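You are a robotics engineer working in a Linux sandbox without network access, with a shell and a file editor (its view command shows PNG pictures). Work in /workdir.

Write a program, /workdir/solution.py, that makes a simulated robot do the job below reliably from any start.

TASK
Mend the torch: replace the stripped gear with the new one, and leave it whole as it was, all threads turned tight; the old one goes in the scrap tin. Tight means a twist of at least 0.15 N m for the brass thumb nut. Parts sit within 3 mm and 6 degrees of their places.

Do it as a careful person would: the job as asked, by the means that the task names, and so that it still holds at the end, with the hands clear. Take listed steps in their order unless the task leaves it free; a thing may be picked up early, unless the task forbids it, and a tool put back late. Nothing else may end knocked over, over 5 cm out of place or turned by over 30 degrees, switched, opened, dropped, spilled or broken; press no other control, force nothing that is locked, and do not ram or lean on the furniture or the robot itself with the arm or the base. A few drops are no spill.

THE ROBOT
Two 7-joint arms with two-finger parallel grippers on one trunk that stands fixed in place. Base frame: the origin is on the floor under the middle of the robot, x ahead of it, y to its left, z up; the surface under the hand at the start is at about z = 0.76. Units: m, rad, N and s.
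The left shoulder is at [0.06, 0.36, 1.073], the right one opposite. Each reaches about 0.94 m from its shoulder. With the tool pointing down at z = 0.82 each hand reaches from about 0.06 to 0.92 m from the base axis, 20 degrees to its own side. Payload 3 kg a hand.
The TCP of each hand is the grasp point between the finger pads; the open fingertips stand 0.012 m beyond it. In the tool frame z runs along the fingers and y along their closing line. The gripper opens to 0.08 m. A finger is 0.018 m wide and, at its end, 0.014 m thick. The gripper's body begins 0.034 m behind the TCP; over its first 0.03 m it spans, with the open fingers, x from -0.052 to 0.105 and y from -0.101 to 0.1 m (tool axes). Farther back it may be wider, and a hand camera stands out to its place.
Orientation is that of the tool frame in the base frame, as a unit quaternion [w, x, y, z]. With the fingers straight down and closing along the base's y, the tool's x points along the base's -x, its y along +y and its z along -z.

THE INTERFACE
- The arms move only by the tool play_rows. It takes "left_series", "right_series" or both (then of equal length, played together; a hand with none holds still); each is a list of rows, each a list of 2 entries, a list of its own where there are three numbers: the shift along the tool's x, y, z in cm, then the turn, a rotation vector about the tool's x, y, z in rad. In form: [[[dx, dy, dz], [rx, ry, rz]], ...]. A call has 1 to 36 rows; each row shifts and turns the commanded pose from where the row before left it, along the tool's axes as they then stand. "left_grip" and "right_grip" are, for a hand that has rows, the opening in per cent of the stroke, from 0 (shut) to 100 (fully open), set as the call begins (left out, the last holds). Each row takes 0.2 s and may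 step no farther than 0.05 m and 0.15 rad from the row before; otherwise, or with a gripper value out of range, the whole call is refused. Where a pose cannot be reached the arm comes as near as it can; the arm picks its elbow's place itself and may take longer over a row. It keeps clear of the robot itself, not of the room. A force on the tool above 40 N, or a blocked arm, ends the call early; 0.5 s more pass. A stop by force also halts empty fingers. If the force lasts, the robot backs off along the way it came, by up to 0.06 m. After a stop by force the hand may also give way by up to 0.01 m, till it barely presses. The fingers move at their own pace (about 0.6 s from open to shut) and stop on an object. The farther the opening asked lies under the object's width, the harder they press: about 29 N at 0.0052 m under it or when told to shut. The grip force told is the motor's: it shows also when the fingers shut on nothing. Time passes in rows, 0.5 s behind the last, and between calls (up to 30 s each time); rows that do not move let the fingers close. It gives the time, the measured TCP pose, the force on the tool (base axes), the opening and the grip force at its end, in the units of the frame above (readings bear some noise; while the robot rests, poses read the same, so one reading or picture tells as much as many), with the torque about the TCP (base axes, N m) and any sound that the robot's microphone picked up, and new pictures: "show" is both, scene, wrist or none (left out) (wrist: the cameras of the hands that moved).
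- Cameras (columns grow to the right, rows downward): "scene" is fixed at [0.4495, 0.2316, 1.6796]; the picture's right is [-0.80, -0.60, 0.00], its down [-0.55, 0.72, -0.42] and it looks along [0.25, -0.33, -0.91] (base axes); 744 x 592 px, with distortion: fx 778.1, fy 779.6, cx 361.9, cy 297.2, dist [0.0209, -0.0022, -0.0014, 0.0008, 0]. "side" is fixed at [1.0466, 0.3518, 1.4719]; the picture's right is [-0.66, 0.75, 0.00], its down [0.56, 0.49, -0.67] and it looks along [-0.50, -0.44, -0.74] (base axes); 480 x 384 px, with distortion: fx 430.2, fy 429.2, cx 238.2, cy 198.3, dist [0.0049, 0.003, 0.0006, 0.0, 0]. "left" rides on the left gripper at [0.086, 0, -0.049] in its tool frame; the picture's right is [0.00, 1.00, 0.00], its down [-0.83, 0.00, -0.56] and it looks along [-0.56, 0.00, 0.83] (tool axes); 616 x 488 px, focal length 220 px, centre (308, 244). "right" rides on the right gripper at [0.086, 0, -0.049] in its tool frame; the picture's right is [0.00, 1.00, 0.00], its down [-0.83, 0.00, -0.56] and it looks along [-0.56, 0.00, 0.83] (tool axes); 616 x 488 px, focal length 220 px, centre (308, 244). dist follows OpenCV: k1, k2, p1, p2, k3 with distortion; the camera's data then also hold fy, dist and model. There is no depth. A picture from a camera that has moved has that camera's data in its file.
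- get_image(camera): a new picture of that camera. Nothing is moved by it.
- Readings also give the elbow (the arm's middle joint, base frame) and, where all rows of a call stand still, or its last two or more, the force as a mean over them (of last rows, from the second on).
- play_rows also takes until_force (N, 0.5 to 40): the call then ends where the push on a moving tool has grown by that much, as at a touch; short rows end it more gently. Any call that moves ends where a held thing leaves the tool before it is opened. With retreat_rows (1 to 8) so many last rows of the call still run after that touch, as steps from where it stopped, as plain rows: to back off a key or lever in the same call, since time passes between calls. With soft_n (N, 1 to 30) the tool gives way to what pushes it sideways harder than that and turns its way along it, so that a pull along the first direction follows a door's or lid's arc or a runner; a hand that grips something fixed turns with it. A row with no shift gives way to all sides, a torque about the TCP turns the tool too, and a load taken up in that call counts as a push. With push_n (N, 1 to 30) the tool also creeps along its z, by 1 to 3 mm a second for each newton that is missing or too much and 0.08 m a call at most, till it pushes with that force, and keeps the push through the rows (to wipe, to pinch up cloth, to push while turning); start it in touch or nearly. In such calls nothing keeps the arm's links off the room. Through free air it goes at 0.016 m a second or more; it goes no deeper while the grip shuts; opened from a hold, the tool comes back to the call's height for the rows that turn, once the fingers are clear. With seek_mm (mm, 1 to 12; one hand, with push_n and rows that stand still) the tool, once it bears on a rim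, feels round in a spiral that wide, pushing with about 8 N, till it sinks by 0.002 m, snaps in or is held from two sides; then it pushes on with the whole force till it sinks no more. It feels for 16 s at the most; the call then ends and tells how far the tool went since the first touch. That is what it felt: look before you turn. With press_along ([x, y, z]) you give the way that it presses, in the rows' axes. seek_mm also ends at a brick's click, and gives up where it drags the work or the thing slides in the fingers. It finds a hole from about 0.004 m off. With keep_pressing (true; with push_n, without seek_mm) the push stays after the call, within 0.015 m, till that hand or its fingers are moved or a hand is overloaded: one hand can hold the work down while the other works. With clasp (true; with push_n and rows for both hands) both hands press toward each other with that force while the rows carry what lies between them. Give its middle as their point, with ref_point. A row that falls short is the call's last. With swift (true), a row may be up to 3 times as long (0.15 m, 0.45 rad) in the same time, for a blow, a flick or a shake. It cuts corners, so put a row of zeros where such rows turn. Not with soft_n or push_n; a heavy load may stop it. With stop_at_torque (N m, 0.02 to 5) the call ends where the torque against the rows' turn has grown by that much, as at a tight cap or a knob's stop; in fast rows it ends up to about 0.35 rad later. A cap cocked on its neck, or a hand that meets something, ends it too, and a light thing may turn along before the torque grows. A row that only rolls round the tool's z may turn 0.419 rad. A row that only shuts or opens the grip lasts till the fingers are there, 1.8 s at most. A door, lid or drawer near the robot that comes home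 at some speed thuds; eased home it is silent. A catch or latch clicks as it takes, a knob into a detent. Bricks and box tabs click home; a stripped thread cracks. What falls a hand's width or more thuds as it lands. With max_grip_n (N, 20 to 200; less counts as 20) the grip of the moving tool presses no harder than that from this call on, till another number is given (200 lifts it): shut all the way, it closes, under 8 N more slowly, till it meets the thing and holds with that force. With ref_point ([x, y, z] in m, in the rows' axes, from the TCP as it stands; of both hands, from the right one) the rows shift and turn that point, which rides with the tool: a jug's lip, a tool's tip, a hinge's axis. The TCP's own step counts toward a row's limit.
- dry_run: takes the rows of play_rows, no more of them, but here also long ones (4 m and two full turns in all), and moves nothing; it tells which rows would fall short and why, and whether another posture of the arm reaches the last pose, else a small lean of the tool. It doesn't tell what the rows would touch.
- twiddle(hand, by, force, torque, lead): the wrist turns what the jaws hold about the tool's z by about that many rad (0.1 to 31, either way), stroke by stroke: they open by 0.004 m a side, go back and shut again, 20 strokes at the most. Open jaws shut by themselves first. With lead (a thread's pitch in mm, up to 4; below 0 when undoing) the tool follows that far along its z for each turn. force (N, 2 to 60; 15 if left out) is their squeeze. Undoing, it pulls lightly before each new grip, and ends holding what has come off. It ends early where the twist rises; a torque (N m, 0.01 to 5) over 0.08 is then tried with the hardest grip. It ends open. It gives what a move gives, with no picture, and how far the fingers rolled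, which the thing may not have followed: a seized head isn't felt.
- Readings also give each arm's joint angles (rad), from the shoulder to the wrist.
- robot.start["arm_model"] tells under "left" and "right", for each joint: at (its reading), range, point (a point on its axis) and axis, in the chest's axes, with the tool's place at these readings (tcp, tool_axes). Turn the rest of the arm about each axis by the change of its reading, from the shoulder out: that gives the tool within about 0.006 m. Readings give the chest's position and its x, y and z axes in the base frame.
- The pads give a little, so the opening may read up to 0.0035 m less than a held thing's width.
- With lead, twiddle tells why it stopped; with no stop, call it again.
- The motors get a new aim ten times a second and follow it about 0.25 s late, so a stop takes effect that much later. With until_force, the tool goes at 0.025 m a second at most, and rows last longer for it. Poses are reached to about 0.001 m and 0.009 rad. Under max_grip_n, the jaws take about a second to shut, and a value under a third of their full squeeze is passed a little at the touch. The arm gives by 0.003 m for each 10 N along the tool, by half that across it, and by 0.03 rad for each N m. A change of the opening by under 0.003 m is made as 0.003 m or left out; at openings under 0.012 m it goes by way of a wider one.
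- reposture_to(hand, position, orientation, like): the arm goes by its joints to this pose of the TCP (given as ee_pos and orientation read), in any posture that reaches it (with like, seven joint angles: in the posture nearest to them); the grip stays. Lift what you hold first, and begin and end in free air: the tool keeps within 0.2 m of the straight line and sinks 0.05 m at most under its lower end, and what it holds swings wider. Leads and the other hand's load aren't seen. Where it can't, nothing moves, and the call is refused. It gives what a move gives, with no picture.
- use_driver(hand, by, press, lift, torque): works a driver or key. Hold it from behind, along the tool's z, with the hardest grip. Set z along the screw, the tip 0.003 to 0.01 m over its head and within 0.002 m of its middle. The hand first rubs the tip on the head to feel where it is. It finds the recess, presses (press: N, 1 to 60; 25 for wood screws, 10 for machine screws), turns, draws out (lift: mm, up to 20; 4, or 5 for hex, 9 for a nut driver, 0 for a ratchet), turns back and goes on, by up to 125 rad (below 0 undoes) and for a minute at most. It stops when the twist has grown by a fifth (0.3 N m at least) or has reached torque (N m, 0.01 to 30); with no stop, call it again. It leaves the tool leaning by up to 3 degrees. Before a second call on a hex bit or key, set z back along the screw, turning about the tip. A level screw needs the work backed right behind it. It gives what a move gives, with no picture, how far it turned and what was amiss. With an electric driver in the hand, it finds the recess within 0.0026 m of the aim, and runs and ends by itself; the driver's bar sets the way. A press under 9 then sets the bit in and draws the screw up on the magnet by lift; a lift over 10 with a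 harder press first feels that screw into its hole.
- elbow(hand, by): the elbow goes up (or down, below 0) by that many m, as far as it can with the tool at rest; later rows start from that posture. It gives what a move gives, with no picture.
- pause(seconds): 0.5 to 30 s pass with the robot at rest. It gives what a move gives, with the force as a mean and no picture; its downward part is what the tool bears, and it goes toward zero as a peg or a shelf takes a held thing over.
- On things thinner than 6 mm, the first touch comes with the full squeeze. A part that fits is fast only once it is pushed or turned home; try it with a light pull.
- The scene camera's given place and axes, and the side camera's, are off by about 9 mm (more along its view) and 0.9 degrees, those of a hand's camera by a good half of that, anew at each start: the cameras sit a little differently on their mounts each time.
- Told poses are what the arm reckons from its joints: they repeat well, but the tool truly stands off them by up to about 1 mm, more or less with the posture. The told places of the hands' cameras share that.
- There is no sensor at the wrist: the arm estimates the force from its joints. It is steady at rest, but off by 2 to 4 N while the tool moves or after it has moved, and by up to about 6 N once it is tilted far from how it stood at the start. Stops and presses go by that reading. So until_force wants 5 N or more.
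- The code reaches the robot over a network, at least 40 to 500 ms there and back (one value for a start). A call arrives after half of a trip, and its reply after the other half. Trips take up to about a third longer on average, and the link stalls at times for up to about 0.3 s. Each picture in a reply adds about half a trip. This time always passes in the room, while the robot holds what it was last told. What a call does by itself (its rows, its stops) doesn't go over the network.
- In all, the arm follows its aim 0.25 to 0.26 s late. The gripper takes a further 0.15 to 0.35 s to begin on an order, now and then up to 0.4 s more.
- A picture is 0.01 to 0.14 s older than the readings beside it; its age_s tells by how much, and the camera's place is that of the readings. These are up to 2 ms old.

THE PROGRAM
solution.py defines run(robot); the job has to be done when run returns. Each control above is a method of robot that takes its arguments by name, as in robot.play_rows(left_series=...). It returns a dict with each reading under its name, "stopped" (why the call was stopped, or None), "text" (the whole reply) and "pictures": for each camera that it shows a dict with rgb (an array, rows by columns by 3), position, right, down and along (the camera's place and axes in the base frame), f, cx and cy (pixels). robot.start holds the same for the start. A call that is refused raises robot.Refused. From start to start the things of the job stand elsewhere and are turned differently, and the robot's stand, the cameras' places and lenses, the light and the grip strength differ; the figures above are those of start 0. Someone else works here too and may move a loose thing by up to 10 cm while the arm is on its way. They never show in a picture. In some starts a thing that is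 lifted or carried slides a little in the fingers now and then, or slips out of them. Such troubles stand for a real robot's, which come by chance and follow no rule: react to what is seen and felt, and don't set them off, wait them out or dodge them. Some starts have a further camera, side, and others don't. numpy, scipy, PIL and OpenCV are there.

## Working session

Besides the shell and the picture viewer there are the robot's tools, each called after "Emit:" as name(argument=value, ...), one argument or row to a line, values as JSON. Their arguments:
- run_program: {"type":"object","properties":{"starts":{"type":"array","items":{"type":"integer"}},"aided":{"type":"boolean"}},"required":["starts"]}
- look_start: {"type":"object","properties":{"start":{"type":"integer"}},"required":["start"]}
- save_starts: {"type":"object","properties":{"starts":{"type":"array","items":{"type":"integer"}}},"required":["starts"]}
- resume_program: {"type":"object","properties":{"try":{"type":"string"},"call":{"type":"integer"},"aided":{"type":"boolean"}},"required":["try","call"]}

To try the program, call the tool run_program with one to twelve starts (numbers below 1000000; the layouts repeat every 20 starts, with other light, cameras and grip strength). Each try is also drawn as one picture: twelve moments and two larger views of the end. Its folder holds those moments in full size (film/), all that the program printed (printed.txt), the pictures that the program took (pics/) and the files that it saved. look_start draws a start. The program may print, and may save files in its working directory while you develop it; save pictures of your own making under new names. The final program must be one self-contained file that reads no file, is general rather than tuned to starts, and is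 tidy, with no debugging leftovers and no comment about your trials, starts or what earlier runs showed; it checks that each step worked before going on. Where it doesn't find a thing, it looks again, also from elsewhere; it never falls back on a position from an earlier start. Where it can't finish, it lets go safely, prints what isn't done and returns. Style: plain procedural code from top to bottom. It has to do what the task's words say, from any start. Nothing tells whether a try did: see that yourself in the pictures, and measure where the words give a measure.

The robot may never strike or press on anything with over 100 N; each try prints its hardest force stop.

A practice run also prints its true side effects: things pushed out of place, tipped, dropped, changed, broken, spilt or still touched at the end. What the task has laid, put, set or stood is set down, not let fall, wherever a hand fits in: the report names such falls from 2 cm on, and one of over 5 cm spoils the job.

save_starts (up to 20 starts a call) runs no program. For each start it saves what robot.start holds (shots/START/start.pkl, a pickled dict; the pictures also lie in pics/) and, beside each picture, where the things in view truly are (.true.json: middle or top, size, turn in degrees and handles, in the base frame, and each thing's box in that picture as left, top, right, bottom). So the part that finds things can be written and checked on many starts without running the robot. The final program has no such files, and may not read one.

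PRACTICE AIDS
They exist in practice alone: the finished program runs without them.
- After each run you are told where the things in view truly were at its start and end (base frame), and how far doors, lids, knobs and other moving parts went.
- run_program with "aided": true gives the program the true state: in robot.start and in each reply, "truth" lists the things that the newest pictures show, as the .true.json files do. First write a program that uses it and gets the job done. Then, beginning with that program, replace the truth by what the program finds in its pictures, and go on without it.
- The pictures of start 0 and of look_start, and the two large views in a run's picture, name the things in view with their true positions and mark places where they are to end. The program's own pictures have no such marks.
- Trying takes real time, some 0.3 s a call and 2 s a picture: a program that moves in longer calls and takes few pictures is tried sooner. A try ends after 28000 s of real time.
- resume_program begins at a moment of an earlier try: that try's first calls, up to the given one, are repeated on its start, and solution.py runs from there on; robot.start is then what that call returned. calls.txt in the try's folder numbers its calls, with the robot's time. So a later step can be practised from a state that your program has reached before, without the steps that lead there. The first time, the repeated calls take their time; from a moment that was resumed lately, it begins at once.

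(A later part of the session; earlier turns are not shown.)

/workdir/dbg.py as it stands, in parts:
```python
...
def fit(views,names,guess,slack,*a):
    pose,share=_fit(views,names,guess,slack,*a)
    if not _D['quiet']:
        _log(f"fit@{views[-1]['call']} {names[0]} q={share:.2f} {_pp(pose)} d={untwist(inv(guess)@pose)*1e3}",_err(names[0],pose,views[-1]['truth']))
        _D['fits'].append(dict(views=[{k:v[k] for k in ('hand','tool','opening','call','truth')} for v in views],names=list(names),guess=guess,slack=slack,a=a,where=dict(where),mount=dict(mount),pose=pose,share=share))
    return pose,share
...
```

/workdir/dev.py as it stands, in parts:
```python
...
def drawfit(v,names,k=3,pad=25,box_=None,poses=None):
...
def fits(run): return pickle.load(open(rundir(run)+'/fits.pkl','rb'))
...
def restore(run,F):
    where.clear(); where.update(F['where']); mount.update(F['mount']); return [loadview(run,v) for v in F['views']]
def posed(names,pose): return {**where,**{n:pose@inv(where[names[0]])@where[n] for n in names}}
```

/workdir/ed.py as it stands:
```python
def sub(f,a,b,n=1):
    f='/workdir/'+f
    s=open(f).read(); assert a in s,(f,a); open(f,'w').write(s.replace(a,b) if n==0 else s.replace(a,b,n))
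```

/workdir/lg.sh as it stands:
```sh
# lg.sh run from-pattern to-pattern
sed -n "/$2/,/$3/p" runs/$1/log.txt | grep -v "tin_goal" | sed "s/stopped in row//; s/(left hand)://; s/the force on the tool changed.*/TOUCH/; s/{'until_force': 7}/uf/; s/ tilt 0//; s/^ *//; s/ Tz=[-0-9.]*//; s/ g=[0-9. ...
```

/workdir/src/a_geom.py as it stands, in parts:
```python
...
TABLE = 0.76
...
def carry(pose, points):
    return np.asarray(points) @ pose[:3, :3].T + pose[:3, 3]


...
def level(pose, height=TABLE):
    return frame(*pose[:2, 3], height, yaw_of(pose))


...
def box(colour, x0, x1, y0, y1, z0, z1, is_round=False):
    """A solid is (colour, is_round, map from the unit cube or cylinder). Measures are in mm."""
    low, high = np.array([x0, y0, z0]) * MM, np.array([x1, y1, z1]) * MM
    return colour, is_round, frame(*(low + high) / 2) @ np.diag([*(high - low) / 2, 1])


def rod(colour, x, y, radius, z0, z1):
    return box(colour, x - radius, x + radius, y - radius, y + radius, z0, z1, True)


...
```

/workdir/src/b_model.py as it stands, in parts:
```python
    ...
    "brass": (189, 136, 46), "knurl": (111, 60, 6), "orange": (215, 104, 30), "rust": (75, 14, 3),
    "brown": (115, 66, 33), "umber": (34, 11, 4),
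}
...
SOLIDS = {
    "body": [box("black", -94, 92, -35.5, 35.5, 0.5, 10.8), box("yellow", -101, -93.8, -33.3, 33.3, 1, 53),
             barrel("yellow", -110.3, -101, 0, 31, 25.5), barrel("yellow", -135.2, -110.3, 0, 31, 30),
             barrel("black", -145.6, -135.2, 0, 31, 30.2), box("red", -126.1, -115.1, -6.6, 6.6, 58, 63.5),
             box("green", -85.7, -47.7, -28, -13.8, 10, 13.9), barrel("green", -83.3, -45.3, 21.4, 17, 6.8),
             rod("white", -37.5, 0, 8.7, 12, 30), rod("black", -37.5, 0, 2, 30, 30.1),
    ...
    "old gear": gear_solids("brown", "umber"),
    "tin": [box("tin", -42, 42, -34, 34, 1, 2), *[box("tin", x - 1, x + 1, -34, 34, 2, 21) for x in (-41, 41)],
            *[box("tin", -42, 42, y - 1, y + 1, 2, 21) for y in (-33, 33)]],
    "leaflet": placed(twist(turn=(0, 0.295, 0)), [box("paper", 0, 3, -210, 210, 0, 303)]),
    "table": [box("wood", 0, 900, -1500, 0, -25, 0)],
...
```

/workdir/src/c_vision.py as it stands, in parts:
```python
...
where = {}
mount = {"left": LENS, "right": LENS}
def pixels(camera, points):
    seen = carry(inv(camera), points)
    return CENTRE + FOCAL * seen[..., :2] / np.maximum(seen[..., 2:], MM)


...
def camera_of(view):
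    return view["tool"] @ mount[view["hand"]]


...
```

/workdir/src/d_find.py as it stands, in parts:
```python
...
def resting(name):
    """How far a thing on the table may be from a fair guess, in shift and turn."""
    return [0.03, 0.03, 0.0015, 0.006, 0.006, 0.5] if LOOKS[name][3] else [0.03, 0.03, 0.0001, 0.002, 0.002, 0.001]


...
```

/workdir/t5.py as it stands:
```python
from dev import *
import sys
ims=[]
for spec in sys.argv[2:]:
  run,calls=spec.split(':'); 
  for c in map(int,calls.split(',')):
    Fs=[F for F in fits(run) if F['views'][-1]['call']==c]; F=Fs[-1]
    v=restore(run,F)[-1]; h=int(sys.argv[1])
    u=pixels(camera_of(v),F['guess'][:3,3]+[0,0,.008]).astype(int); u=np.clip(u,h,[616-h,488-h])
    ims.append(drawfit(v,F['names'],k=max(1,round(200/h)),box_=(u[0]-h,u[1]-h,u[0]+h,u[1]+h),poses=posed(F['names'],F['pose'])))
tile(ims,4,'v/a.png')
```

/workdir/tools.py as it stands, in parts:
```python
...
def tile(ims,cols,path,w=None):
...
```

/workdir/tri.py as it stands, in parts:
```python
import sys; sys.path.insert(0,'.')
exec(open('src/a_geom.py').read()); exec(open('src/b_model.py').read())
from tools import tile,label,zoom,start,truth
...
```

```bash
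cd /workdir && bash lg.sh 014_start1 "> mount_part cover" "Not done" 170 | head -34;  for s in 2 8 9; do echo == $s; bash lg.sh 014_start$s "> insert cover" "< mount_part" 150 | grep -v "^look" | head -40; done
```

```text
> mount_part cover
> pick cover
> grasp left cover
#251 [511] l n=12 0.028 (744.6 391.7 866.1 y-89.8) F=[-0.4, 0.4, 2.0] w=0.0276 
fit@252 cover q=0.74 (744.0 387.5 760.8 y-90.1) d=[-0.3 -0.2 0.8 3.3 -4. -4.2] err [1. 0.5 0.8] -0.1
#253 [513] l n=3 (743.8 391.1 844.6 y-90.4) F=[-0.5, 0.1, 1.8] w=0.0276 
#254 [515] l n=8 uf (743.9 391.7 816.0 y-90.3) F=[-1.6, -0.5, 0.7] w=0.0276 
#255 [516] l n=1 0 g50 (743.9 391.6 815.9 y-89.8) F=[-0.9, 0.6, 0.4] w=0.0133 
< grasp True 7s
> lift left cover
#256 [518] l n=5 (743.7 392.1 835.0 y-89.8) F=[-0.2, 0.8, -1.5] w=0.0133 
look@257 held cover err [0.4 1.5 1.3] -0.2 w=0.0133
fit@257 cover q=0.98 (744.6 387.9 780.4 y-90.1) d=[ 0.5 0.2 0.1 -0.2 -2.3 1.4] err [0.6 0.9 1.4] -0.1
< lift True 4s
> insert cover (0.0 0.0 12.0 y0.0)
#258 [523] l n=18 (787.0 133.5 892.4 y-88.9) F=[-0.8, 1.5, 0.9] w=0.0133 
look@259 held cover err [1.1 0.4 1.6] -0.1 w=0.0133
fit@259 body q=0.00 (788.7 131.7 760.0 y-88.7) d=[-0. 0. 0. 0. 0. -0.] err [ 1.1 -0.3 0. ] 0.3
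> search [view] [body, new gear, bridge]
< search [(1085.0 -370.1 760.0 y32.5), 0.5217] 13s
#260 [540] l n=19 (714.9 131.6 1000.1 y0.0) F=[1.0, 0.6, 0.3] w=0.0133 
look@261 held cover err [0.4 1.4 1.2] -0.3 w=0.0133
> search [view] [body, new gear, bridge]
< search [(925.6 -21.0 760.0 y-121.6), 0.3559] 14s
#262 [557] l n=8 (682.6 231.8 999.8 y0.5) F=[-0.1, -0.2, -1.6] w=0.0133 
look@263 held cover err [1.2 1. 1.9] 0.2 tilt 1 w=0.0133
> search [view] [body, new gear, bridge]
< search [(934.9 51.2 760.0 y-90.1), 0.4500] 15s
#264 [576] l n=14 (682.2 31.0 1000.5 y-0.3) F=[-0.7, 1.2, -1.0] w=0.0133 
look@265 held cover err [ 1.9 1. 10.2] -0.5 tilt 3 w=0.0133
> search [view] [body, new gear, bridge]
< search [(935.3 206.5 760.0 y162.3), 0.3800] 15s
#266 [594] l n=10 (752.8 130.7 999.7 y0.1) F=[-0.9, 0.4, -0.1] w=0.0129 
look@267 held cover err [ 3.2 0.3 17.7] -0.1 tilt 7 w=0.0129
== 2
> insert cover (0.0 0.0 12.0 y0.0)
#249 [513] l n=18 (633.4 164.1 892.0 y-110.7) F=[0.3, -0.2, -1.8] w=0.0133 
fit@250 body q=0.73 (632.6 161.9 759.2 y-110.6) d=[-0.6 0.4 -0.8 0.1 -2. 3.2] err [ 0.1 0.2 -0.8] 0.4
#251 [515] l n=1 uf (633.6 163.2 890.5 y-110.7) F=[0.7, -0.7, -1.6] w=0.0133 
fit@252 body q=0.71 (632.4 162.2 759.1 y-110.8) d=[-0.2 -0.3 -0.1 0.2 -0.5 -3. ] err [-0. 0.4 -0.9] 0.2
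fit@252 cover q=0.91 (631.8 159.3 836.0 y-110.7) d=[-0. 0. -0.1 1.3 0.5 1.1] err [-0.2 0.3 -0. ] 0.3
#253 [518] l n=8 uf (632.5 164.2 859.2 y-110.6) F=[0.8, -0.3, -1.4] w=0.0133 
fit@254 body q=0.74 (632.6 162.1 759.0 y-110.7) d=[-0. 0.2 -0.1 -0. -0.3 1.2] err [ 0.2 0.4 -1.1] 0.3
fit@254 cover q=0.91 (631.5 160.2 804.7 y-110.7) d=[0. 0. 0. 0.2 0. 0.3] err [0.5 0.2 0.7] 0.3 tilt 1
#255 [521] l n=4 uf (633.5 166.3 846.3 y-110.6) F=[1.0, 0.2, -0.6] w=0.0133 
fit@256 body q=0.65 (632.5 162.1 758.9 y-110.8) d=[ 0. -0.2 -0.1 0.1 -0.3 -0.9] err [ 0.1 0.4 -1.2] 0.2
fit@256 cover q=0.89 (632.2 162.2 791.4 y-110.7) d=[ 0. -0. -0. 0.4 -0.4 0.5] err [0.2 0.2 0.4] 0.3 tilt 1
#257 [523] l n=1 uf (633.8 166.3 846.0 y-110.6) F=[0.0, -0.2, -0.8] w=0.0133 
#258 [525] l n=6 uf (635.4 166.8 826.4 y-110.6) F=[1.3, 0.0, 0.1] w=0.0133 STOP: 6 TOUCH
< insert True 32s
#259 [526] l n=1 0.028 (634.1 166.5 826.4 y-110.6) F=[1.7, -0.3, 0.2] w=0.0285 
#260 [527] l n=5 (634.0 166.4 876.3 y-110.6) F=[0.9, 0.2, -1.2] w=0.0285 
fit@261 body q=0.88 (632.7 161.8 759.2 y-110.8) d=[ 0.2 0.3 0.3 2.1 0.5 -0.1] err [ 0.3 0.1 -0.9] 0.2
fit@261 cover q=0.98 (632.7 161.7 772.2 y-110.6) d=[-0.2 -0. -0.1 -4.4 -2.9 0.7] err [-0.3 -0.3 0.2] 0.4
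< mount_part None 47s
== 8
> insert cover (0.0 0.0 12.0 y0.0)
#255 [530] l n=16 (707.5 277.8 890.8 y-84.3) F=[0.0, 0.3, -2.4] w=0.0134 
fit@256 body q=0.79 (707.7 275.2 759.4 y-84.5) d=[-0.4 0.4 -0.6 -0.1 -1.6 0.9] err [-0.9 0.1 -0.7] 0.5
#257 [532] l n=1 uf (708.0 277.2 889.5 y-84.3) F=[-0.1, 1.0, -2.1] w=0.0134 
fit@258 body q=0.81 (707.7 274.9 759.2 y-84.6) d=[ 0.3 -0.1 -0.2 0.1 -0.7 -1.5] err [-0.9 -0.2 -0.9] 0.4
fit@258 cover q=0.95 (708.2 272.5 836.4 y-84.3) d=[ 0.1 -0.1 0.1 -3.9 -1.9 -0.1] err [-0.8 -0.5 0.4] -0.3
#259 [536] l n=8 uf (706.8 277.2 857.5 y-84.7) F=[0.2, 0.2, -1.3] w=0.0134 
fit@260 body q=0.80 (707.7 275.2 759.2 y-84.6) d=[-0.2 0. 0.1 0.1 -1.2 -0.7] err [-0.8 0. -0.8] 0.4
fit@260 cover q=0.94 (707.2 272.6 804.9 y-84.7) d=[-0. 0. 0. -0.8 0.2 0.4] err [-0.8 -0.4 -0.1] 0.3
#261 [538] l n=4 uf (707.1 280.3 844.9 y-84.7) F=[0.0, 0.6, -0.4] w=0.0134 
fit@262 body q=0.68 (707.7 275.2 758.9 y-84.6) d=[-0. 0. -0.4 0.1 -0.8 0.3] err [-0.8 0.1 -1.2] 0.4
fit@262 cover q=0.91 (708.1 275.3 791.8 y-84.7) d=[ 0. 0. 0. 1.1 -0.1 0.2] err [ 0.1 -0.7 -0.2] 0.3 tilt 1
#263 [541] l n=1 uf (707.5 280.3 843.6 y-84.7) F=[1.3, 1.9, -0.9] w=0.0134 
#264 [543] l n=6 uf (707.4 279.4 824.9 y-84.7) F=[-0.4, 3.7, -0.1] w=0.0134 STOP: 6 TOUCH
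< insert True 35s
#265 [544] l n=1 0.028 (707.4 279.4 824.9 y-84.7) F=[-0.7, 3.8, 0.0] w=0.0283 
#266 [546] l n=5 (706.5 279.2 875.0 y-84.7) F=[0.9, 0.0, -1.0] w=0.0283 
fit@267 body q=0.90 (707.4 274.8 759.1 y-84.6) d=[ 0.4 -0.4 0.2 0.7 -0.3 0. ] err [-1.2 -0.4 -1. ] 0.4
fit@267 cover q=0.97 (707.5 274.2 771.8 y-84.7) d=[-0.1 -0. -0.1 0.1 0.1 0.5] err [-0.5 -0.8 -0.2] 0.3
< mount_part None 53s
== 9
> insert cover (0.0 0.0 12.0 y0.0)
#273 [549] l n=20 (753.6 116.3 891.5 y-91.1) F=[-1.3, 1.7, -0.3] w=0.0133 
fit@274 body q=0.78 (754.7 114.5 759.2 y-91.1) d=[-0.1 0. -0.8 -0.8 -1.2 -2.6] err [ 0.2 -1.5 -0.9] -0.1
#275 [551] l n=1 uf (754.5 117.1 890.9 y-91.5) F=[0.3, 1.2, 0.4] w=0.0133 
fit@276 body q=0.79 (754.4 114.4 759.0 y-91.2) d=[ 0.2 -0.3 -0.1 -0.4 -0.1 -1.1] err [-0. -1.6 -1. ] -0.2
fit@276 cover q=0.93 (754.8 112.6 836.3 y-91.4) d=[-0. -0.1 -0. -2. 0.7 0. ] err [-0.2 -1.4 -0.7] -0.4
#277 [555] l n=8 uf (753.8 115.5 859.7 y-91.6) F=[-0.6, 0.0, -0.2] w=0.0133 
fit@278 body q=0.71 (754.8 114.7 759.0 y-91.1) d=[-0.3 0.4 -0. -0.2 0.4 2.2] err [ 0.3 -1.3 -1. ] -0.1
fit@278 cover q=0.95 (754.7 111.5 805.3 y-91.4) d=[-0. -0. -0. -0.3 0.6 -0.4] err [ 0.7 -0.5 0.3] -0.4
#279 [557] l n=4 uf (754.2 119.3 845.9 y-91.1) F=[0.9, -1.0, 0.5] w=0.0133 
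fit@280 body q=0.53 (754.5 115.0 759.0 y-91.1) d=[-0.3 -0.3 -0. -0.2 0. -0.1] err [ 0. -1. -1.] -0.1
fit@280 cover q=0.99 (754.7 114.5 790.7 y-90.9) d=[ 0.1 0. 0.2 1.2 -2.8 0.2] err [-0.3 -1.5 0.7] 0.1
#281 [560] l n=1 uf (754.4 119.4 845.8 y-91.1) F=[-0.2, 1.6, -0.6] w=0.0133 
#282 [562] l n=6 uf (755.3 118.7 826.2 y-91.1) F=[-1.6, -0.6, 2.3] w=0.0133 STOP: 6 TOUCH
< insert True 34s
#283 [563] l n=1 0.028 (755.3 118.7 826.1 y-91.0) F=[-1.4, -0.9, 2.2] w=0.0285 
#284 [564] l n=5 (755.4 118.6 876.0 y-91.0) F=[0.6, 0.1, -0.2] w=0.0285 
fit@285 body q=0.80 (755.2 114.2 758.9 y-90.9) d=[ 0.5 0.4 -0.1 2.7 -5. 2.9] err [ 0.7 -1.8 -1.2] 0.1
fit@285 cover q=0.86 (755.7 110.9 770.9 y-91.0) d=[ 2.8 0.1 -0.5 6.9 10.2 -6.1] err [-0.3 -4.1 -1.1] -0.0
> pick cover
> grasp left cover
#286 [567] l n=4 0.028 (755.3 118.4 876.1 y-91.1) F=[-0.7, -0.4, 0.5] w=0.0285 
fit@287 body q=0.79 (755.5 114.3 759.2 y-90.9) d=[-0.1 0.3 -0.8 5.1 -7.9 0.4] err [ 1. -1.7 -1. ] 0.1
#288 [570] l n=3 (755.4 118.5 856.1 y-90.5) F=[-1.0, -0.7, 1.1] w=0.0285 
#289 [572] l n=8 uf (755.8 118.2 825.5 y-90.5) F=[-0.4, 0.6, 2.3] w=0.0285 
#290 [573] l n=1 0 g50 (755.8 118.2 825.4 y-90.5) F=[-0.4, 0.6, 2.3] w=0.0137 
< grasp True 7s
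> lift left cover
#291 [576] l n=14 (755.4 118.5 889.9 y-90.5) F=[-0.1, -1.5, -2.4] w=0.0137 
fit@292 cover q=0.94 (755.8 114.0 835.7 y-90.8) d=[-0.2 0.1 0.1 -2. 5.5 -2.7] err [-0.2 -1. -0.3] 0.2
< lift True 8s
> insert cover (0.0 0.0 12.0 y0.0)
#293 [579] l n=4 (754.9 117.1 889.8 y-90.5) F=[1.4, -0.9, -0.8] w=0.0133 
fit@294 body q=0.76 (754.6 114.5 759.3 y-91.2) d=[-0.2 -0.9 -0.7 -1. -1. -5.2] err [ 0.2 -1.5 -0.7] -0.2
#295 [581] l n=1 uf (753.9 115.8 889.8 y-90.8) F=[0.9, -0.5, -0.6] w=0.0133 
fit@296 body q=0.86 (754.4 114.3 759.0 y-91.3) d=[ 0.1 -0.3 -0.3 -0.1 -0.4 -1.2] err [-0.1 -1.7 -1.1] -0.3
fit@296 cover q=0.95 (754.3 111.9 836.5 y-91.1) d=[-0. -0.1 -0. -2.1 0.2 0.9] err [ 0.3 -1.1 0.5] -0.1
#297 [585] l n=8 uf (753.8 115.9 858.9 y-90.8) F=[-1.0, 1.6, -0.5] w=0.0133 
fit@298 body q=0.69 (754.6 114.4 759.0 y-91.0) d=[-0.1 0.3 0.1 -0.3 0.4 4. ] err [ 0.1 -1.6 -1. ] -0.0
fit@298 cover q=0.95 (754.1 112.2 805.4 y-91.0) d=[-0. -0. -0. -0.2 0.4 1. ] err [ 0.1 -0.8 0.4] -0.0
```

```bash
cd /workdir && cat > t7.py <<'E'
from dev import *
import sys
ims=[]
for spec in sys.argv[1:]:
  run,calls,*nm=spec.split(':')
  for c in map(int,calls.split(',')):
    Fs=[F for F in fits(run) if F['views'][-1]['call']==c and (not nm or F['names'][0].startswith(nm[0]))]; F=Fs[0]
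    v=restore(run,F)[-1]
    im=drawfit(v,F['names'],k=1,box_=(0,0,616,488),poses=posed(F['names'],F['pose']))
    ims.append(im)
tile(ims,3,'v/a.png')
E
python3 t7.py 014_start1:259 014_start2:250,256
```

```text
(no output)
```

View /workdir/v/a.png

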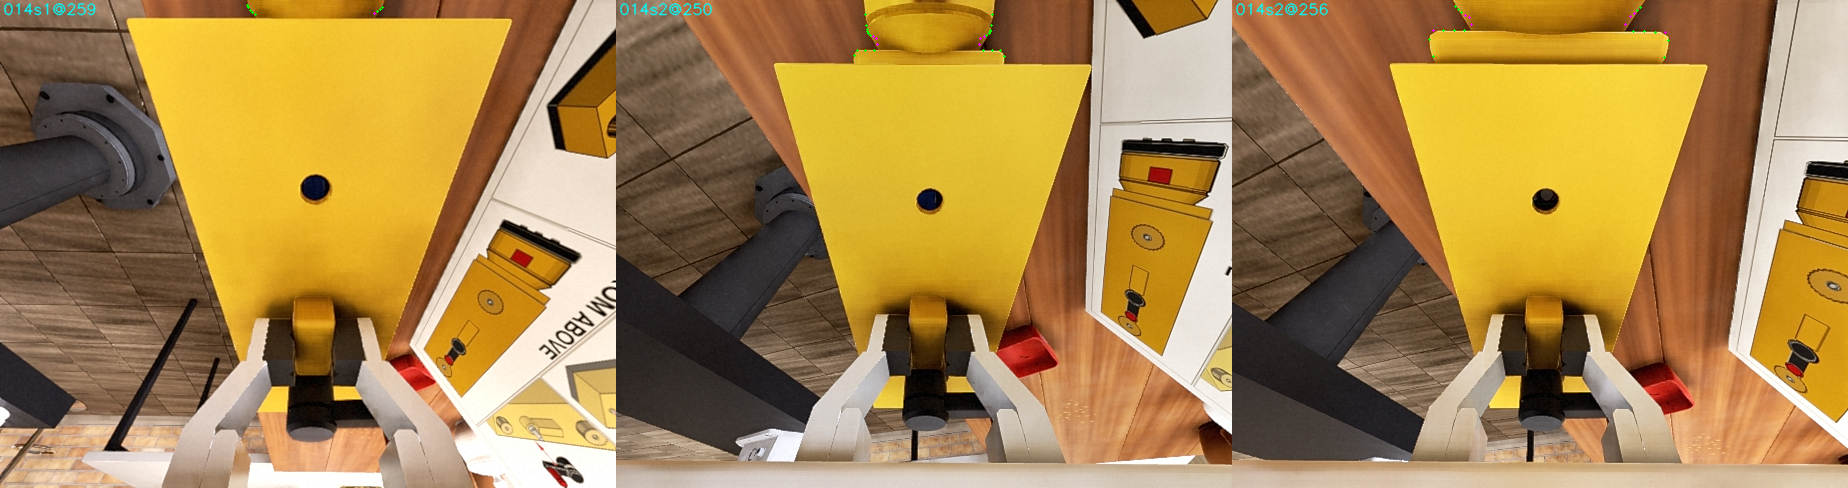

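```bash
cd /workdir && for s in 2 7 8 9 14; do echo == $s; grep "tin q=\|old gear q=" runs/014_start$s/log.txt | sed 's/^ *//; s/d=\[.*\] err/err/' | head -14; done; python3 - <<'E'
import json,glob
for f in sorted(glob.glob('/workdir/shots/*/pics/*scene.true.json'))[:3]:
    d=json.load(open(f)); 
    for o in (d if isinstance(d,list) else d.get('things',d)):
        if 'tin' in o['name'] or 'gear' in o['name']: print(o)
E
```

```text
== 2
fit@186 old gear q=0.54 (641.5 175.2 832.3 y-113.1) err [-0.5  0.2  0.3]  tilt 0
fit@188 old gear q=0.61 (608.5 -80.5 790.9 y-120.1) err [-0.5  0.5  0.9]  tilt 1
fit@683 old gear q=0.99 (609.8 -80.4 760.0 y-120.1) err [0.8 0.6 0. ]  tilt 0
fit@688 old gear q=0.81 (609.8 -80.2 780.0 y-120.0) err [0.8 0.8 0. ]  tilt 0
fit@690 tin q=0.67 (686.2 -76.1 759.3 y108.2) err [ 3.2  0.9 -0.7] -178.8 tilt 0
fit@692 old gear q=0.83 (681.5 -73.5 792.4 y-135.2) err [0.5 0.5 0.4]  tilt 0
fit@696 old gear q=0.74 (685.3 -74.0 760.0 y-135.2) err [ 4.3 -1.  -4. ]  tilt 0
== 7
fit@185 old gear q=0.39 (652.6 298.7 831.9 y-104.5) err [-1.4 -0.3 -0.1]  tilt 0
fit@187 old gear q=0.67 (640.1 16.0 791.0 y-90.1) err [ 0.1 -1.  -0. ]  tilt 1
fit@643 old gear q=1.00 (639.1 16.0 760.0 y-90.1) err [ 0.1 -1.  -0. ]  tilt 0
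fit@648 old gear q=0.47 (638.9 16.2 779.6 y-90.0) err [-0.1 -0.8 -0.4]  tilt 0
fit@650 tin q=0.55 (635.8 112.8 761.7 y85.5) err [-0.2  5.8  1.7] 0.5 tilt 0
fit@652 tin q=0.58 (635.8 112.2 761.6 y85.5) err [-0.2  5.2  1.6] 0.5 tilt 0
fit@654 tin q=0.61 (636.0 112.4 761.8 y85.5) err [-0.   5.4  1.8] 0.5 tilt 0
fit@656 old gear q=0.48 (630.3 115.1 791.6 y60.1) err [ 0.3  1.1 -0.4]  tilt 0
fit@660 old gear q=0.79 (627.6 117.8 760.0 y60.1) err [ 0.6  3.8 -4. ]  tilt 0
== 8
fit@186 old gear q=0.72 (706.7 298.1 831.4 y-84.3) err [ 0.7 -0.9 -0.6]  tilt 0
fit@188 old gear q=0.76 (658.1 -60.3 789.8 y-89.9) err [ 0.1 -1.3 -0.2]  tilt 0
fit@559 old gear q=0.99 (658.9 -60.1 760.0 y-89.9) err [ 0.9 -0.1  0. ]  tilt 0
fit@564 old gear q=0.47 (658.8 -60.4 779.8 y-90.0) err [ 0.8 -0.4 -0.2]  tilt 0
fit@566 tin q=0.77 (747.8 -89.6 759.9 y100.7) err [ 1.8  0.4 -0.1] -0.3 tilt 0
fit@568 old gear q=0.57 (742.6 -92.2 792.0 y-74.5) err [ 0.6 -0.2 -0. ]  tilt 0
fit@572 old gear q=0.80 (744.2 -88.8 760.0 y-75.0) err [ 3.2  1.2 -4. ]  tilt 0
== 9
fit@206 old gear q=0.57 (756.8 136.9 831.2 y-92.6) err [ 0.8 -1.1 -0.8]  tilt 0
fit@208 old gear q=0.56 (723.6 -61.4 791.3 y-150.0) err [-0.4 -1.4  0.3]  tilt 0
fit@491 old gear q=0.78 (723.1 -60.1 760.0 y-150.3) err [-0.9 -0.1 -0. ]  tilt 0
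fit@496 old gear q=0.55 (723.0 -60.5 776.8 y-150.3) err [-2.   0.5 -3.2]  tilt 0
fit@498 tin q=0.69 (792.6 -48.3 762.0 y75.7) err [0.6 0.7 2. ] 179.7 tilt 0
fit@500 tin q=0.59 (792.6 -48.6 761.6 y76.1) err [0.6 0.4 1.6] -179.9 tilt 0
fit@506 tin q=0.66 (792.3 -48.4 761.5 y76.2) err [0.3 0.6 1.5] -179.8 tilt 0
fit@508 old gear q=0.53 (786.9 -50.4 790.5 y-120.1) err [-1.1 -0.4 -1.5]  tilt 1
fit@512 old gear q=0.44 (787.1 -50.5 760.0 y-120.0) err [-1.9 -0.5 -4. ]  tilt 0
== 14
fit@198 old gear q=0.41 (782.0 250.8 831.4 y-86.5) err [0.  0.8 0.4]  tilt 0
fit@200 old gear q=0.51 (727.1 129.2 791.8 y29.6) err [ 1.1  1.2 -0.2]  tilt 0
fit@343 old gear q=1.00 (725.2 128.4 760.0 y30.2) err [-1.8  0.4  0. ]  tilt 0
fit@348 old gear q=0.72 (725.2 128.3 778.2 y30.2) err [-1.8  0.3 -1.8]  tilt 0
fit@350 tin q=0.74 (876.6 -38.2 762.0 y10.8) err [-1.4  0.8  2. ] 0.8 tilt 0
fit@352 old gear q=0.55 (871.4 -40.1 791.8 y14.9) err [-1.6  0.9 -2.2]  tilt 0
fit@356 old gear q=0.39 (870.5 -40.1 760.0 y14.9) err [-1.5  0.9 -4. ]  tilt 0
{'name': 'new gear', 'centre': [0.607, 0.001, 0.769], 'size': [0.036, 0.036, 0.018], 'yaw': -3.0, 'tilt': 0, 'foot_top_z': [0.76, 0.778], 'box': [349, 390, 382, 424]}
{'name': 'scrap tin', 'centre': [0.673, -0.212, 0.771], 'size': [0.085, 0.07, 0.022], 'yaw': -117.0, 'tilt': 0, 'foot_top_z': [0.76, 0.782], 'box': [384, 219, 460, 286]}
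{'name': 'new gear', 'centre': [0.822, -0.119, 0.769], 'size': [0.036, 0.036, 0.018], 'yaw': -92.0, 'tilt': 0, 'foot_top_z': [0.76, 0.778], 'box': [473, 306, 504, 336]}
{'name': 'scrap tin', 'centre': [0.926, -0.14, 0.771], 'size': [0.085, 0.07, 0.022], 'yaw': 49.0, 'tilt': 0, 'foot_top_z': [0.76, 0.782], 'box': [462, 214, 538, 283]}
{'name': 'new gear', 'centre': [0.696, 0.083, 0.769], 'size': [0.036, 0.036, 0.018], 'yaw': 149.0, 'tilt': 0, 'foot_top_z': [0.76, 0.778], 'box': [375, 341, 398, 364]}
{'name': 'scrap tin', 'centre': [0.646, -0.179, 0.771], 'size': [0.085, 0.07, 0.022], 'yaw': 0.0, 'tilt': 0, 'foot_top_z': [0.76, 0.782], 'box': [270, 455, 329, 512]}
```

```bash
cd /workdir && python3 t5.py 110 014_start2:690,696 014_start7:650,660 014_start9:500,512 014_start14:350,356
```

```text
(no output)
```

View /workdir/v/a.png

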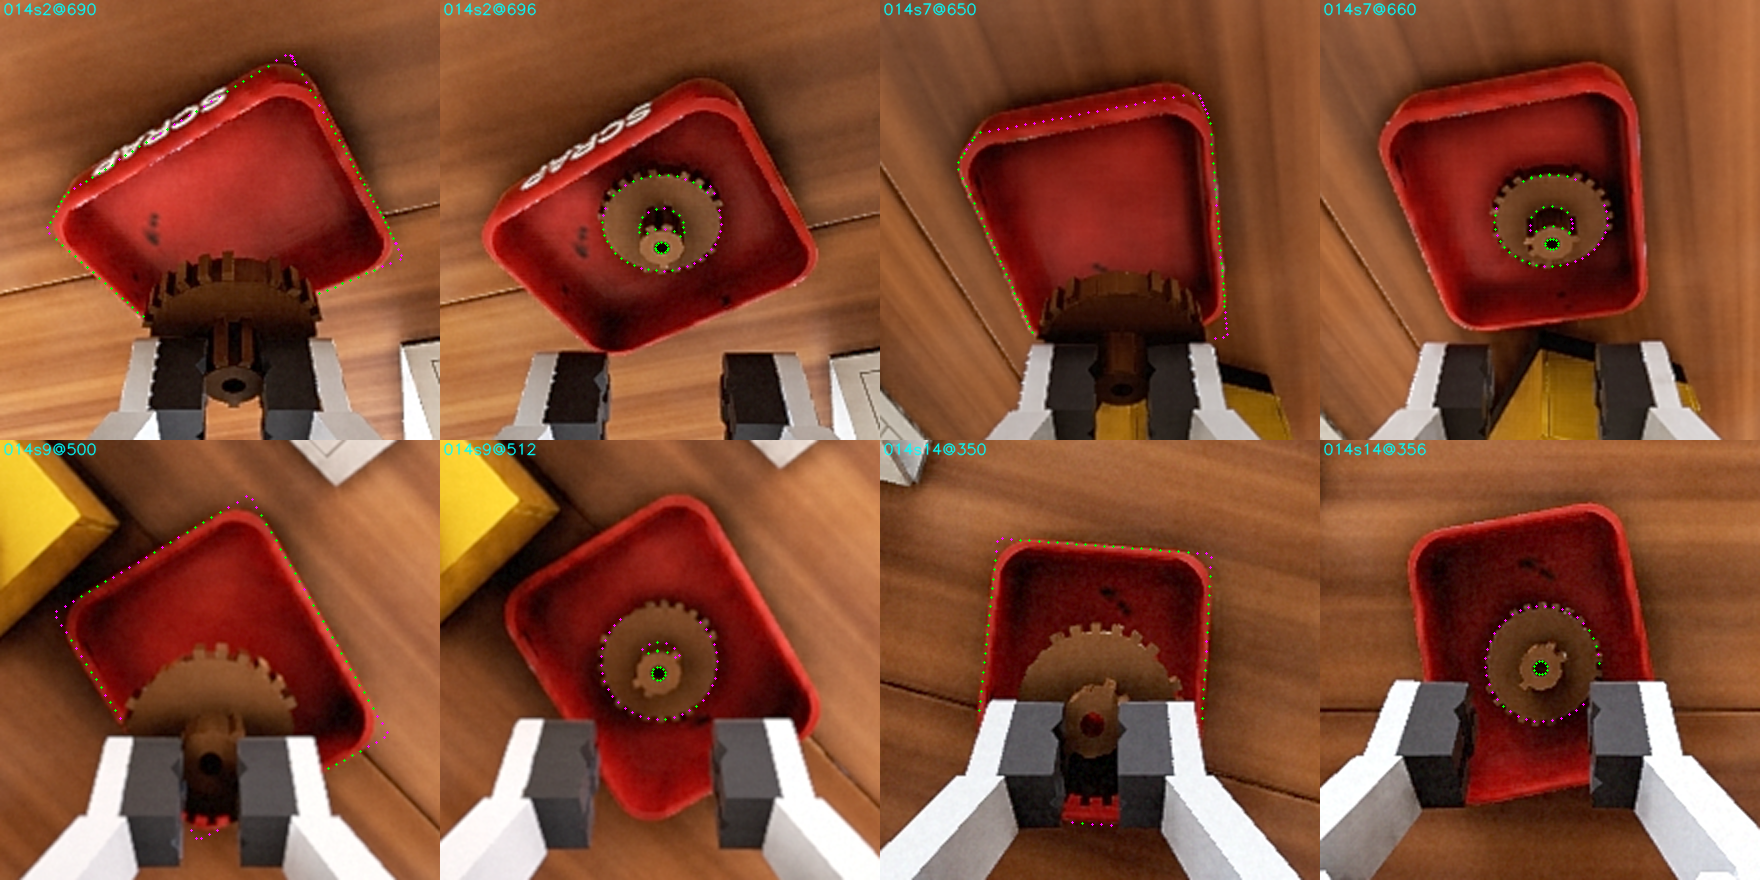

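```bash
cd /workdir && for s in 1 2 3 4 6 7 8 9 13 14; do echo == $s; sed -n "/> insert new gear/,/< mount_part/p" runs/014_start$s/log.txt | grep "new gear q=" | sed 's/^ *//; s/d=\[.*\] err/err/; s/new gear //; s/(.*)//; s/tilt/t/' | paste - - - ; done; python3 t5.py 80 014_start2:`sed -n "/> insert new gear/,/< mount_part/p" runs/014_start2/log.txt | grep "new gear q=" | sed 's/.*fit@\([0-9]*\).*/\1/' | paste -sd,` 014_start9:`sed -n "/> insert new gear/,/< mount_part/p" runs/014_start9/log.txt | grep "new gear q=" | sed 's/.*fit@\([0-9]*\).*/\1/' | paste -sd,` 014_start7:`sed -n "/> insert new gear/,/< mount_part/p" runs/014_start7/log.txt | grep "new gear q=" | sed 's/.*fit@\([0-9]*\).*/\1/' | head -2| paste -sd,`
```

```text
== 1
fit@225 q=0.68  err [1.2 0.4 0. ]  t 1	fit@227 q=0.81  err [1.4 0.2 0.4]  t 0	fit@232 q=0.99  err [ 0.7 -0.5 -0.4]  t 0
== 2
fit@216 q=0.78  err [-0.   0.4  0.3]  t 1	fit@218 q=0.81  err [ 0.9 -0.5  0.8]  t 1	fit@223 q=0.93  err [-0.3 -1.  -0.7]  t 0
== 3
fit@202 q=0.78  err [-0.6 -0.7  0.3]  t 0	fit@204 q=0.92  err [-0.1 -0.7  0.5]  t 1	fit@209 q=0.97  err [-0.7 -0.7  0.1]  t 0
== 4
fit@223 q=0.82  err [-1.1 -0.7  0.2]  t 1	fit@225 q=0.86  err [-0.8 -0.7  1.4]  t 1	fit@230 q=0.89  err [-1.1 -0.6 -0.1]  t 0
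== 6
fit@203 q=0.66  err [1.  1.  0.5]  t 0	fit@205 q=0.78  err [0.2 0.7 0.4]  t 0	fit@210 q=0.97  err [-0.1  0.2  0.9]  t 0
== 7
fit@201 q=0.79  err [-0.9  0.7  0.3]  t 1	fit@203 q=0.85  err [-0.7  0.5  0.6]  t 0	fit@208 q=0.94  err [-1.3  1.1  0.5]  t 0
== 8
fit@202 q=0.90  err [-0.8  1.   1. ]  t 1	fit@204 q=0.93  err [-0.3  0.7  0.9]  t 1	fit@209 q=0.99  err [-0.7 -0.4 -0. ]  t 0
== 9
fit@222 q=0.91  err [ 0.4 -0.2  1. ]  t 1	fit@224 q=0.92  err [ 0.8 -0.9  0.1]  t 1	fit@229 q=0.97  err [-0.2 -1.7 -0.4]  t 0
== 13
fit@202 q=0.79  err [0.1 0.4 0.6]  t 1	fit@204 q=0.80  err [0.5 0.3 0.3]  t 1	fit@209 q=0.83  err [-1.7 -0.2 -1.1]  t 0
== 14
fit@214 q=0.79  err [ 0.5  0.8 -0.3]  t 0	fit@216 q=0.90  err [-0.1  1.5  0.4]  t 0	fit@221 q=0.97  err [-0.3  1.1  0.4]  t 0
```

```bash
cd /workdir && cp -r src src_014 && python3 - <<'E'
from ed import sub
sub('src/b_model.py','''    "tin": [box("tin", -42, 42, -34, 34, 1, 2), *[box("tin", x - 1, x + 1, -34, 34, 2, 21) for x in (-41, 41)],
            *[box("tin", -42, 42, y - 1, y + 1, 2, 21) for y in (-33, 33)]],''','''    "tin": [box("shade", -39, 39, -31, 31, 1, 4), *[box("tin", x - 1, x + 1, -24, 24, 0, 22) for x in (-41.5, 41.5)],
            *[box("tin", -32, 32, y - 1, y + 1, 0, 22) for y in (-34, 34)],
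            *[rod("tin", x, y, 10.5, 0, 22) for x in (-32, 32) for y in (-24.5, 24.5)]],''')
sub('src/b_model.py','''"brown": (115, 66, 33), "umber": (34, 11, 4),''','''"brown": (115, 66, 33), "umber": (34, 11, 4), "shade": (100, 14, 10),''')
E
cat > refit.py <<'E'
from dev import *
import sys
TN={'body':'torch body','cover':'torch cover','old gear':'stripped gear','new gear':'new gear','bridge':'bridge','tin':'scrap tin','head nut':'thumb nut','tail nut':'thumb nut'}
def err(name,pose,tr):
    c=[o for o in tr or [] if name in TN and TN[name] in o['name'] and o.get('centre') and o.get('foot_top_z')]
    if not c: return np.full(3,np.nan)
    p=carry(pose,[-.027 if name=='body' else 0,0,0]); o=min(c,key=lambda o:np.hypot(*(p[:2]-o['centre'][:2])))
    return np.r_[p[:2]-o['centre'][:2],p[2]-o['foot_top_z'][0]]*1e3
if __name__=='__main__':
  for run in sorted(glob.glob('runs/'+sys.argv[2])):
    run=run[5:]
    if not os.path.exists(f'runs/{run}/fits.pkl'): continue
    for F in fits(run):
        if F['names'][0]!=sys.argv[1]: continue
        vs=restore(run,F); p,q=fit(vs,F['names'],F['guess'],F['slack'],*F['a'])
        print(vs[-1]['name'],'%.2f -> %.2f'%(F['share'],q),err(F['names'][0],F['pose'],vs[-1]['truth']),err(F['names'][0],p,vs[-1]['truth']))
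E
python3 refit.py tin '014*'
```

```text
014s14@350 0.74 -> 0.84 [-1.39  0.8   1.98] [-1.49  1.   -1.66]
014s2@690 0.67 -> 0.93 [ 3.25  0.85 -0.71] [ 1.45  0.35 -1.73]
014s7@650 0.55 -> 0.75 [-0.19  5.79  1.74] [-0.01  2.06 -1.98]
014s7@652 0.58 -> 0.79 [-0.17  5.2   1.63] [ 0.11  2.18 -2.13]
014s7@654 0.61 -> 0.78 [-0.04  5.45  1.8 ] [ 0.17  1.99 -1.88]
014s8@566 0.77 -> 0.96 [ 1.8   0.37 -0.05] [ 1.62  0.54 -1.92]
014s9@498 0.69 -> 0.41 [0.55 0.72 1.98] [-0.18  0.47 -1.27]
014s9@500 0.59 -> 0.49 [0.55 0.4  1.59] [-0.06  0.34 -1.2 ]
014s9@506 0.66 -> 0.57 [0.3  0.63 1.5 ] [-0.33  0.35 -1.39]
```

```bash
cd /workdir && cat > t8.py <<'E'
from dev import *
import sys
ims=[]
for spec in sys.argv[2:]:
  run,calls=spec.split(':'); 
  for c in map(int,calls.split(',')):
    F=[F for F in fits(run) if F['views'][-1]['call']==c][-1]
    vs=restore(run,F); v=vs[-1]; h=int(sys.argv[1])
    p,q=fit(vs,F['names'],F['guess'],F['slack'],*F['a']); v['name']+=' %.2f'%q
    u=pixels(camera_of(v),F['guess'][:3,3]+[0,0,.008]).astype(int); u=np.clip(u,h,[616-h,488-h])
    ims.append(drawfit(v,F['names'],k=max(1,round(200/h)),box_=(u[0]-h,u[1]-h,u[0]+h,u[1]+h),poses=posed(F['names'],p)))
tile(ims,4,'v/a.png')
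E
python3 t8.py 110 014_start9:498,506 014_start7:650 014_start14:350
```

```text
(no output)
```

View /workdir/v/a.png

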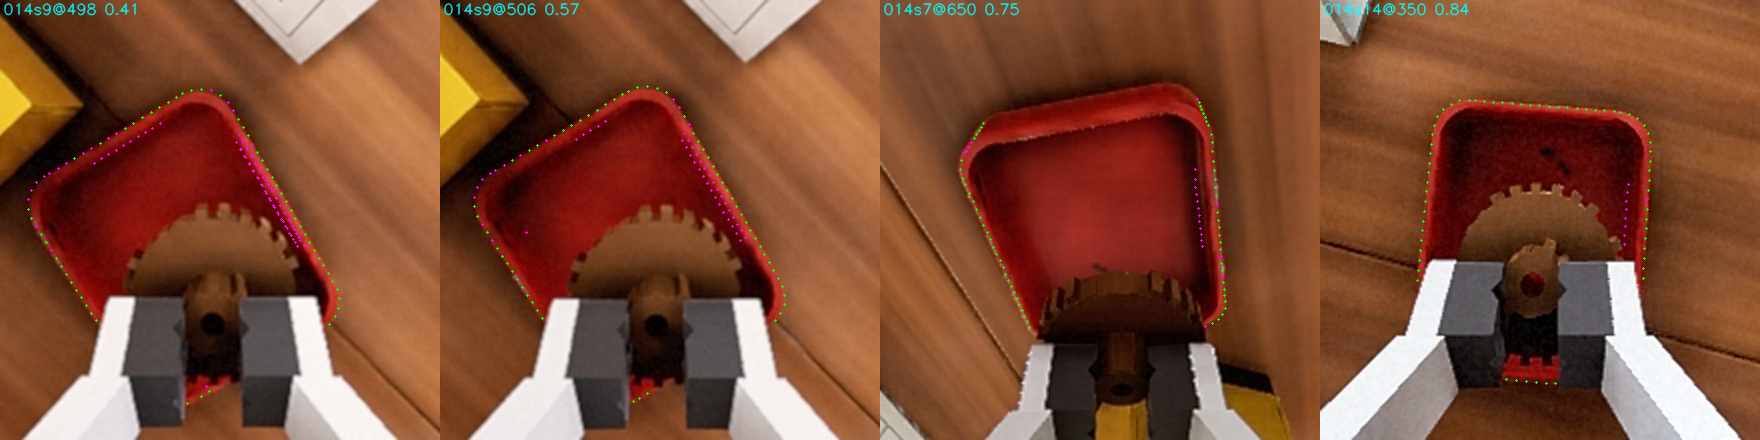

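```bash
cd /workdir && cat > t9.py <<'E'
from refit import *
cases=[(r,F) for r in ('014_start2','014_start7','014_start8','014_start9','014_start14') for F in fits(r) if F['names'][0]=='tin']
V=[restore(r,F) for r,F in cases]
def tin(a,b,r,z0,z1,fl):
    return [box(fl,-a+1,a-1,-b+r,b-r,z0,4),box(fl,-a+r,a-r,-b+1,b-1,z0,4),*[box("tin",x-1,x+1,-b+r,b-r,z0,z1) for x in (1-a,a-1)],*[box("tin",r-a,a-r,y-1,y+1,z0,z1) for y in (1-b,b-1)],*[rod("tin",x,y,r,z0,z1) for x in (r-a,a-r) for y in (r-b,b-r)]]
for P in [(42,34.5,10,1.5,21,'shade'),(42,34.5,10,2.5,21,'shade'),(41.5,34,10,2,21,'shade'),(41.5,34,9,2,21.5,'shade'),(41.5,34,12,2,21.5,'shade'),(41,33.5,10,2,21.5,'shade'),(42,34.5,12,2,20,'shade')]:
    SOLIDS['tin']=tin(*P); out=[]
    for (r,F),vs in zip(cases,V):
        where.clear(); where.update(F['where']); mount.update(F['mount'])
        p,q=fit(vs,F['names'],F['guess'],F['slack'],*F['a']); out.append([q,*err('tin',p,vs[-1]['truth'])])
    out=np.array(out); print(P,out[:,0],np.abs(out[:,1:3]).mean(),out[:,3].mean())
E
python3 t9.py
```

```text
(42, 34.5, 10, 1.5, 21, 'shade') [0.73 0.77 0.88 0.8  0.8  0.81 0.86 0.75 0.97] 0.6767678452727077 0.487783791746077
(42, 34.5, 10, 2.5, 21, 'shade') [0.72 0.81 0.85 0.83 0.89 0.79 0.82 0.8  0.97] 0.6632080793608001 0.454528416711095
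(41.5, 34, 10, 2, 21, 'shade') [0.71 0.81 0.87 0.82 0.89 0.82 0.85 0.8  0.97] 0.5927233544500764 1.8005537669958258
(41.5, 34, 9, 2, 21.5, 'shade') [0.74 0.78 0.85 0.78 0.93 0.8  0.73 0.74 0.95] 0.6820327358004266 1.2736500524613836
(41.5, 34, 12, 2, 21.5, 'shade') [0.74 0.73 0.79 0.73 0.81 0.83 0.78 0.79 0.97] 0.7266607830671795 1.610765162914708
(41, 33.5, 10, 2, 21.5, 'shade') [0.74 0.79 0.87 0.86 0.86 0.77 0.83 0.74 0.89] 0.9133751160948103 2.649139466138613
(42, 34.5, 12, 2, 20, 'shade') [0.75 0.8  0.86 0.85 0.88 0.81 0.75 0.79 0.95] 0.5587683247883085 1.673435941362797
```

```bash
cd /workdir && python3 - <<'E'
import re
s=open('src/b_model.py').read()
a=s.index('    "tin": [box("shade"'); b=s.index('    "leaflet": placed')
s=s[:a]+'''    "tin": [box("shade", -41, 41, -24.5, 24.5, 2.5, 4), *[box("tin", x - 1, x + 1, -24.5, 24.5, 2.5, 21) for x in (-41, 41)],
            box("shade", -32, 32, -33.5, 33.5, 2.5, 4), *[box("tin", -32, 32, y - 1, y + 1, 2.5, 21) for y in (-33.5, 33.5)],
            *[rod("tin", x, y, 10, 2.5, 21) for x in (-32, 32) for y in (-24.5, 24.5)]],
'''+s[b:]
open('src/b_model.py','w').write(s)
E
cat > t9.py <<'E'
from refit import *
for r,c,c0 in (('014_start2',696,690),('014_start7',660,650),('014_start8',572,566),('014_start9',512,500),('014_start14',356,350)):
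    F=[F for F in fits(r) if F['views'][-1]['call']==c][0]; vs=restore(r,F)
    p,q=fit(vs,['tin'],level(where['tin']),resting('tin')); where['tin']=p
    g=level(where['old gear'],TABLE+.004)
    p,q2=fit(vs,['old gear'],g,resting('old gear'),(12,6,3,2))
    F0=[F for F in fits(r) if F['views'][-1]['call']==c0][0]; t=where['tin']; v0=restore(r,F0); where['tin']=t
    p0,q0=fit(v0,['old gear'],g,resting('old gear'),(12,6,3,2))
    print(r,'tin %.2f gear %.2f'%(q,q2),err('old gear',p,vs[-1]['truth']),'empty %.2f'%q0)
E
python3 t9.py; cat t3.py | head -40
```

```text
014_start2 tin 0.83 gear 0.92 [ 1.73  0.04 -0.02] empty 0.09
014_start7 tin 0.89 gear 0.84 [-0.2   1.21 -0.01] empty 0.00
014_start8 tin 0.88 gear 0.93 [ 0.88 -1.21  0.  ] empty 0.02
014_start9 tin 0.84 gear 0.76 [-1.17  0.27 -0.  ] empty 0.10
014_start14 tin 1.00 gear 0.71 [-0.84  0.71  0.  ] empty 0.33
from dev import *
for s in (0,1,3,4,6,7,9,10,11,12):
  for h in ('left','right'):
    o=int(h=='left'); n=(len(picfiles(f'012_start{s}',h))-o)//3
    for r in range(n):
      vs=[PV(f'012_start{s}',h,o+k+3*r,w) for k,w in enumerate((.075,.05,.03))]; t=time.time()
      q=calibrate(h,vs); a=untwist(inv(LENS)@mount[h])*1e3
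      print(s,h,'%.2f'%q,a,untwist(inv(LENS)@likely_lenses(vs)[0])[:3]*1e3,'%.1f'%(time.time()-t))
```

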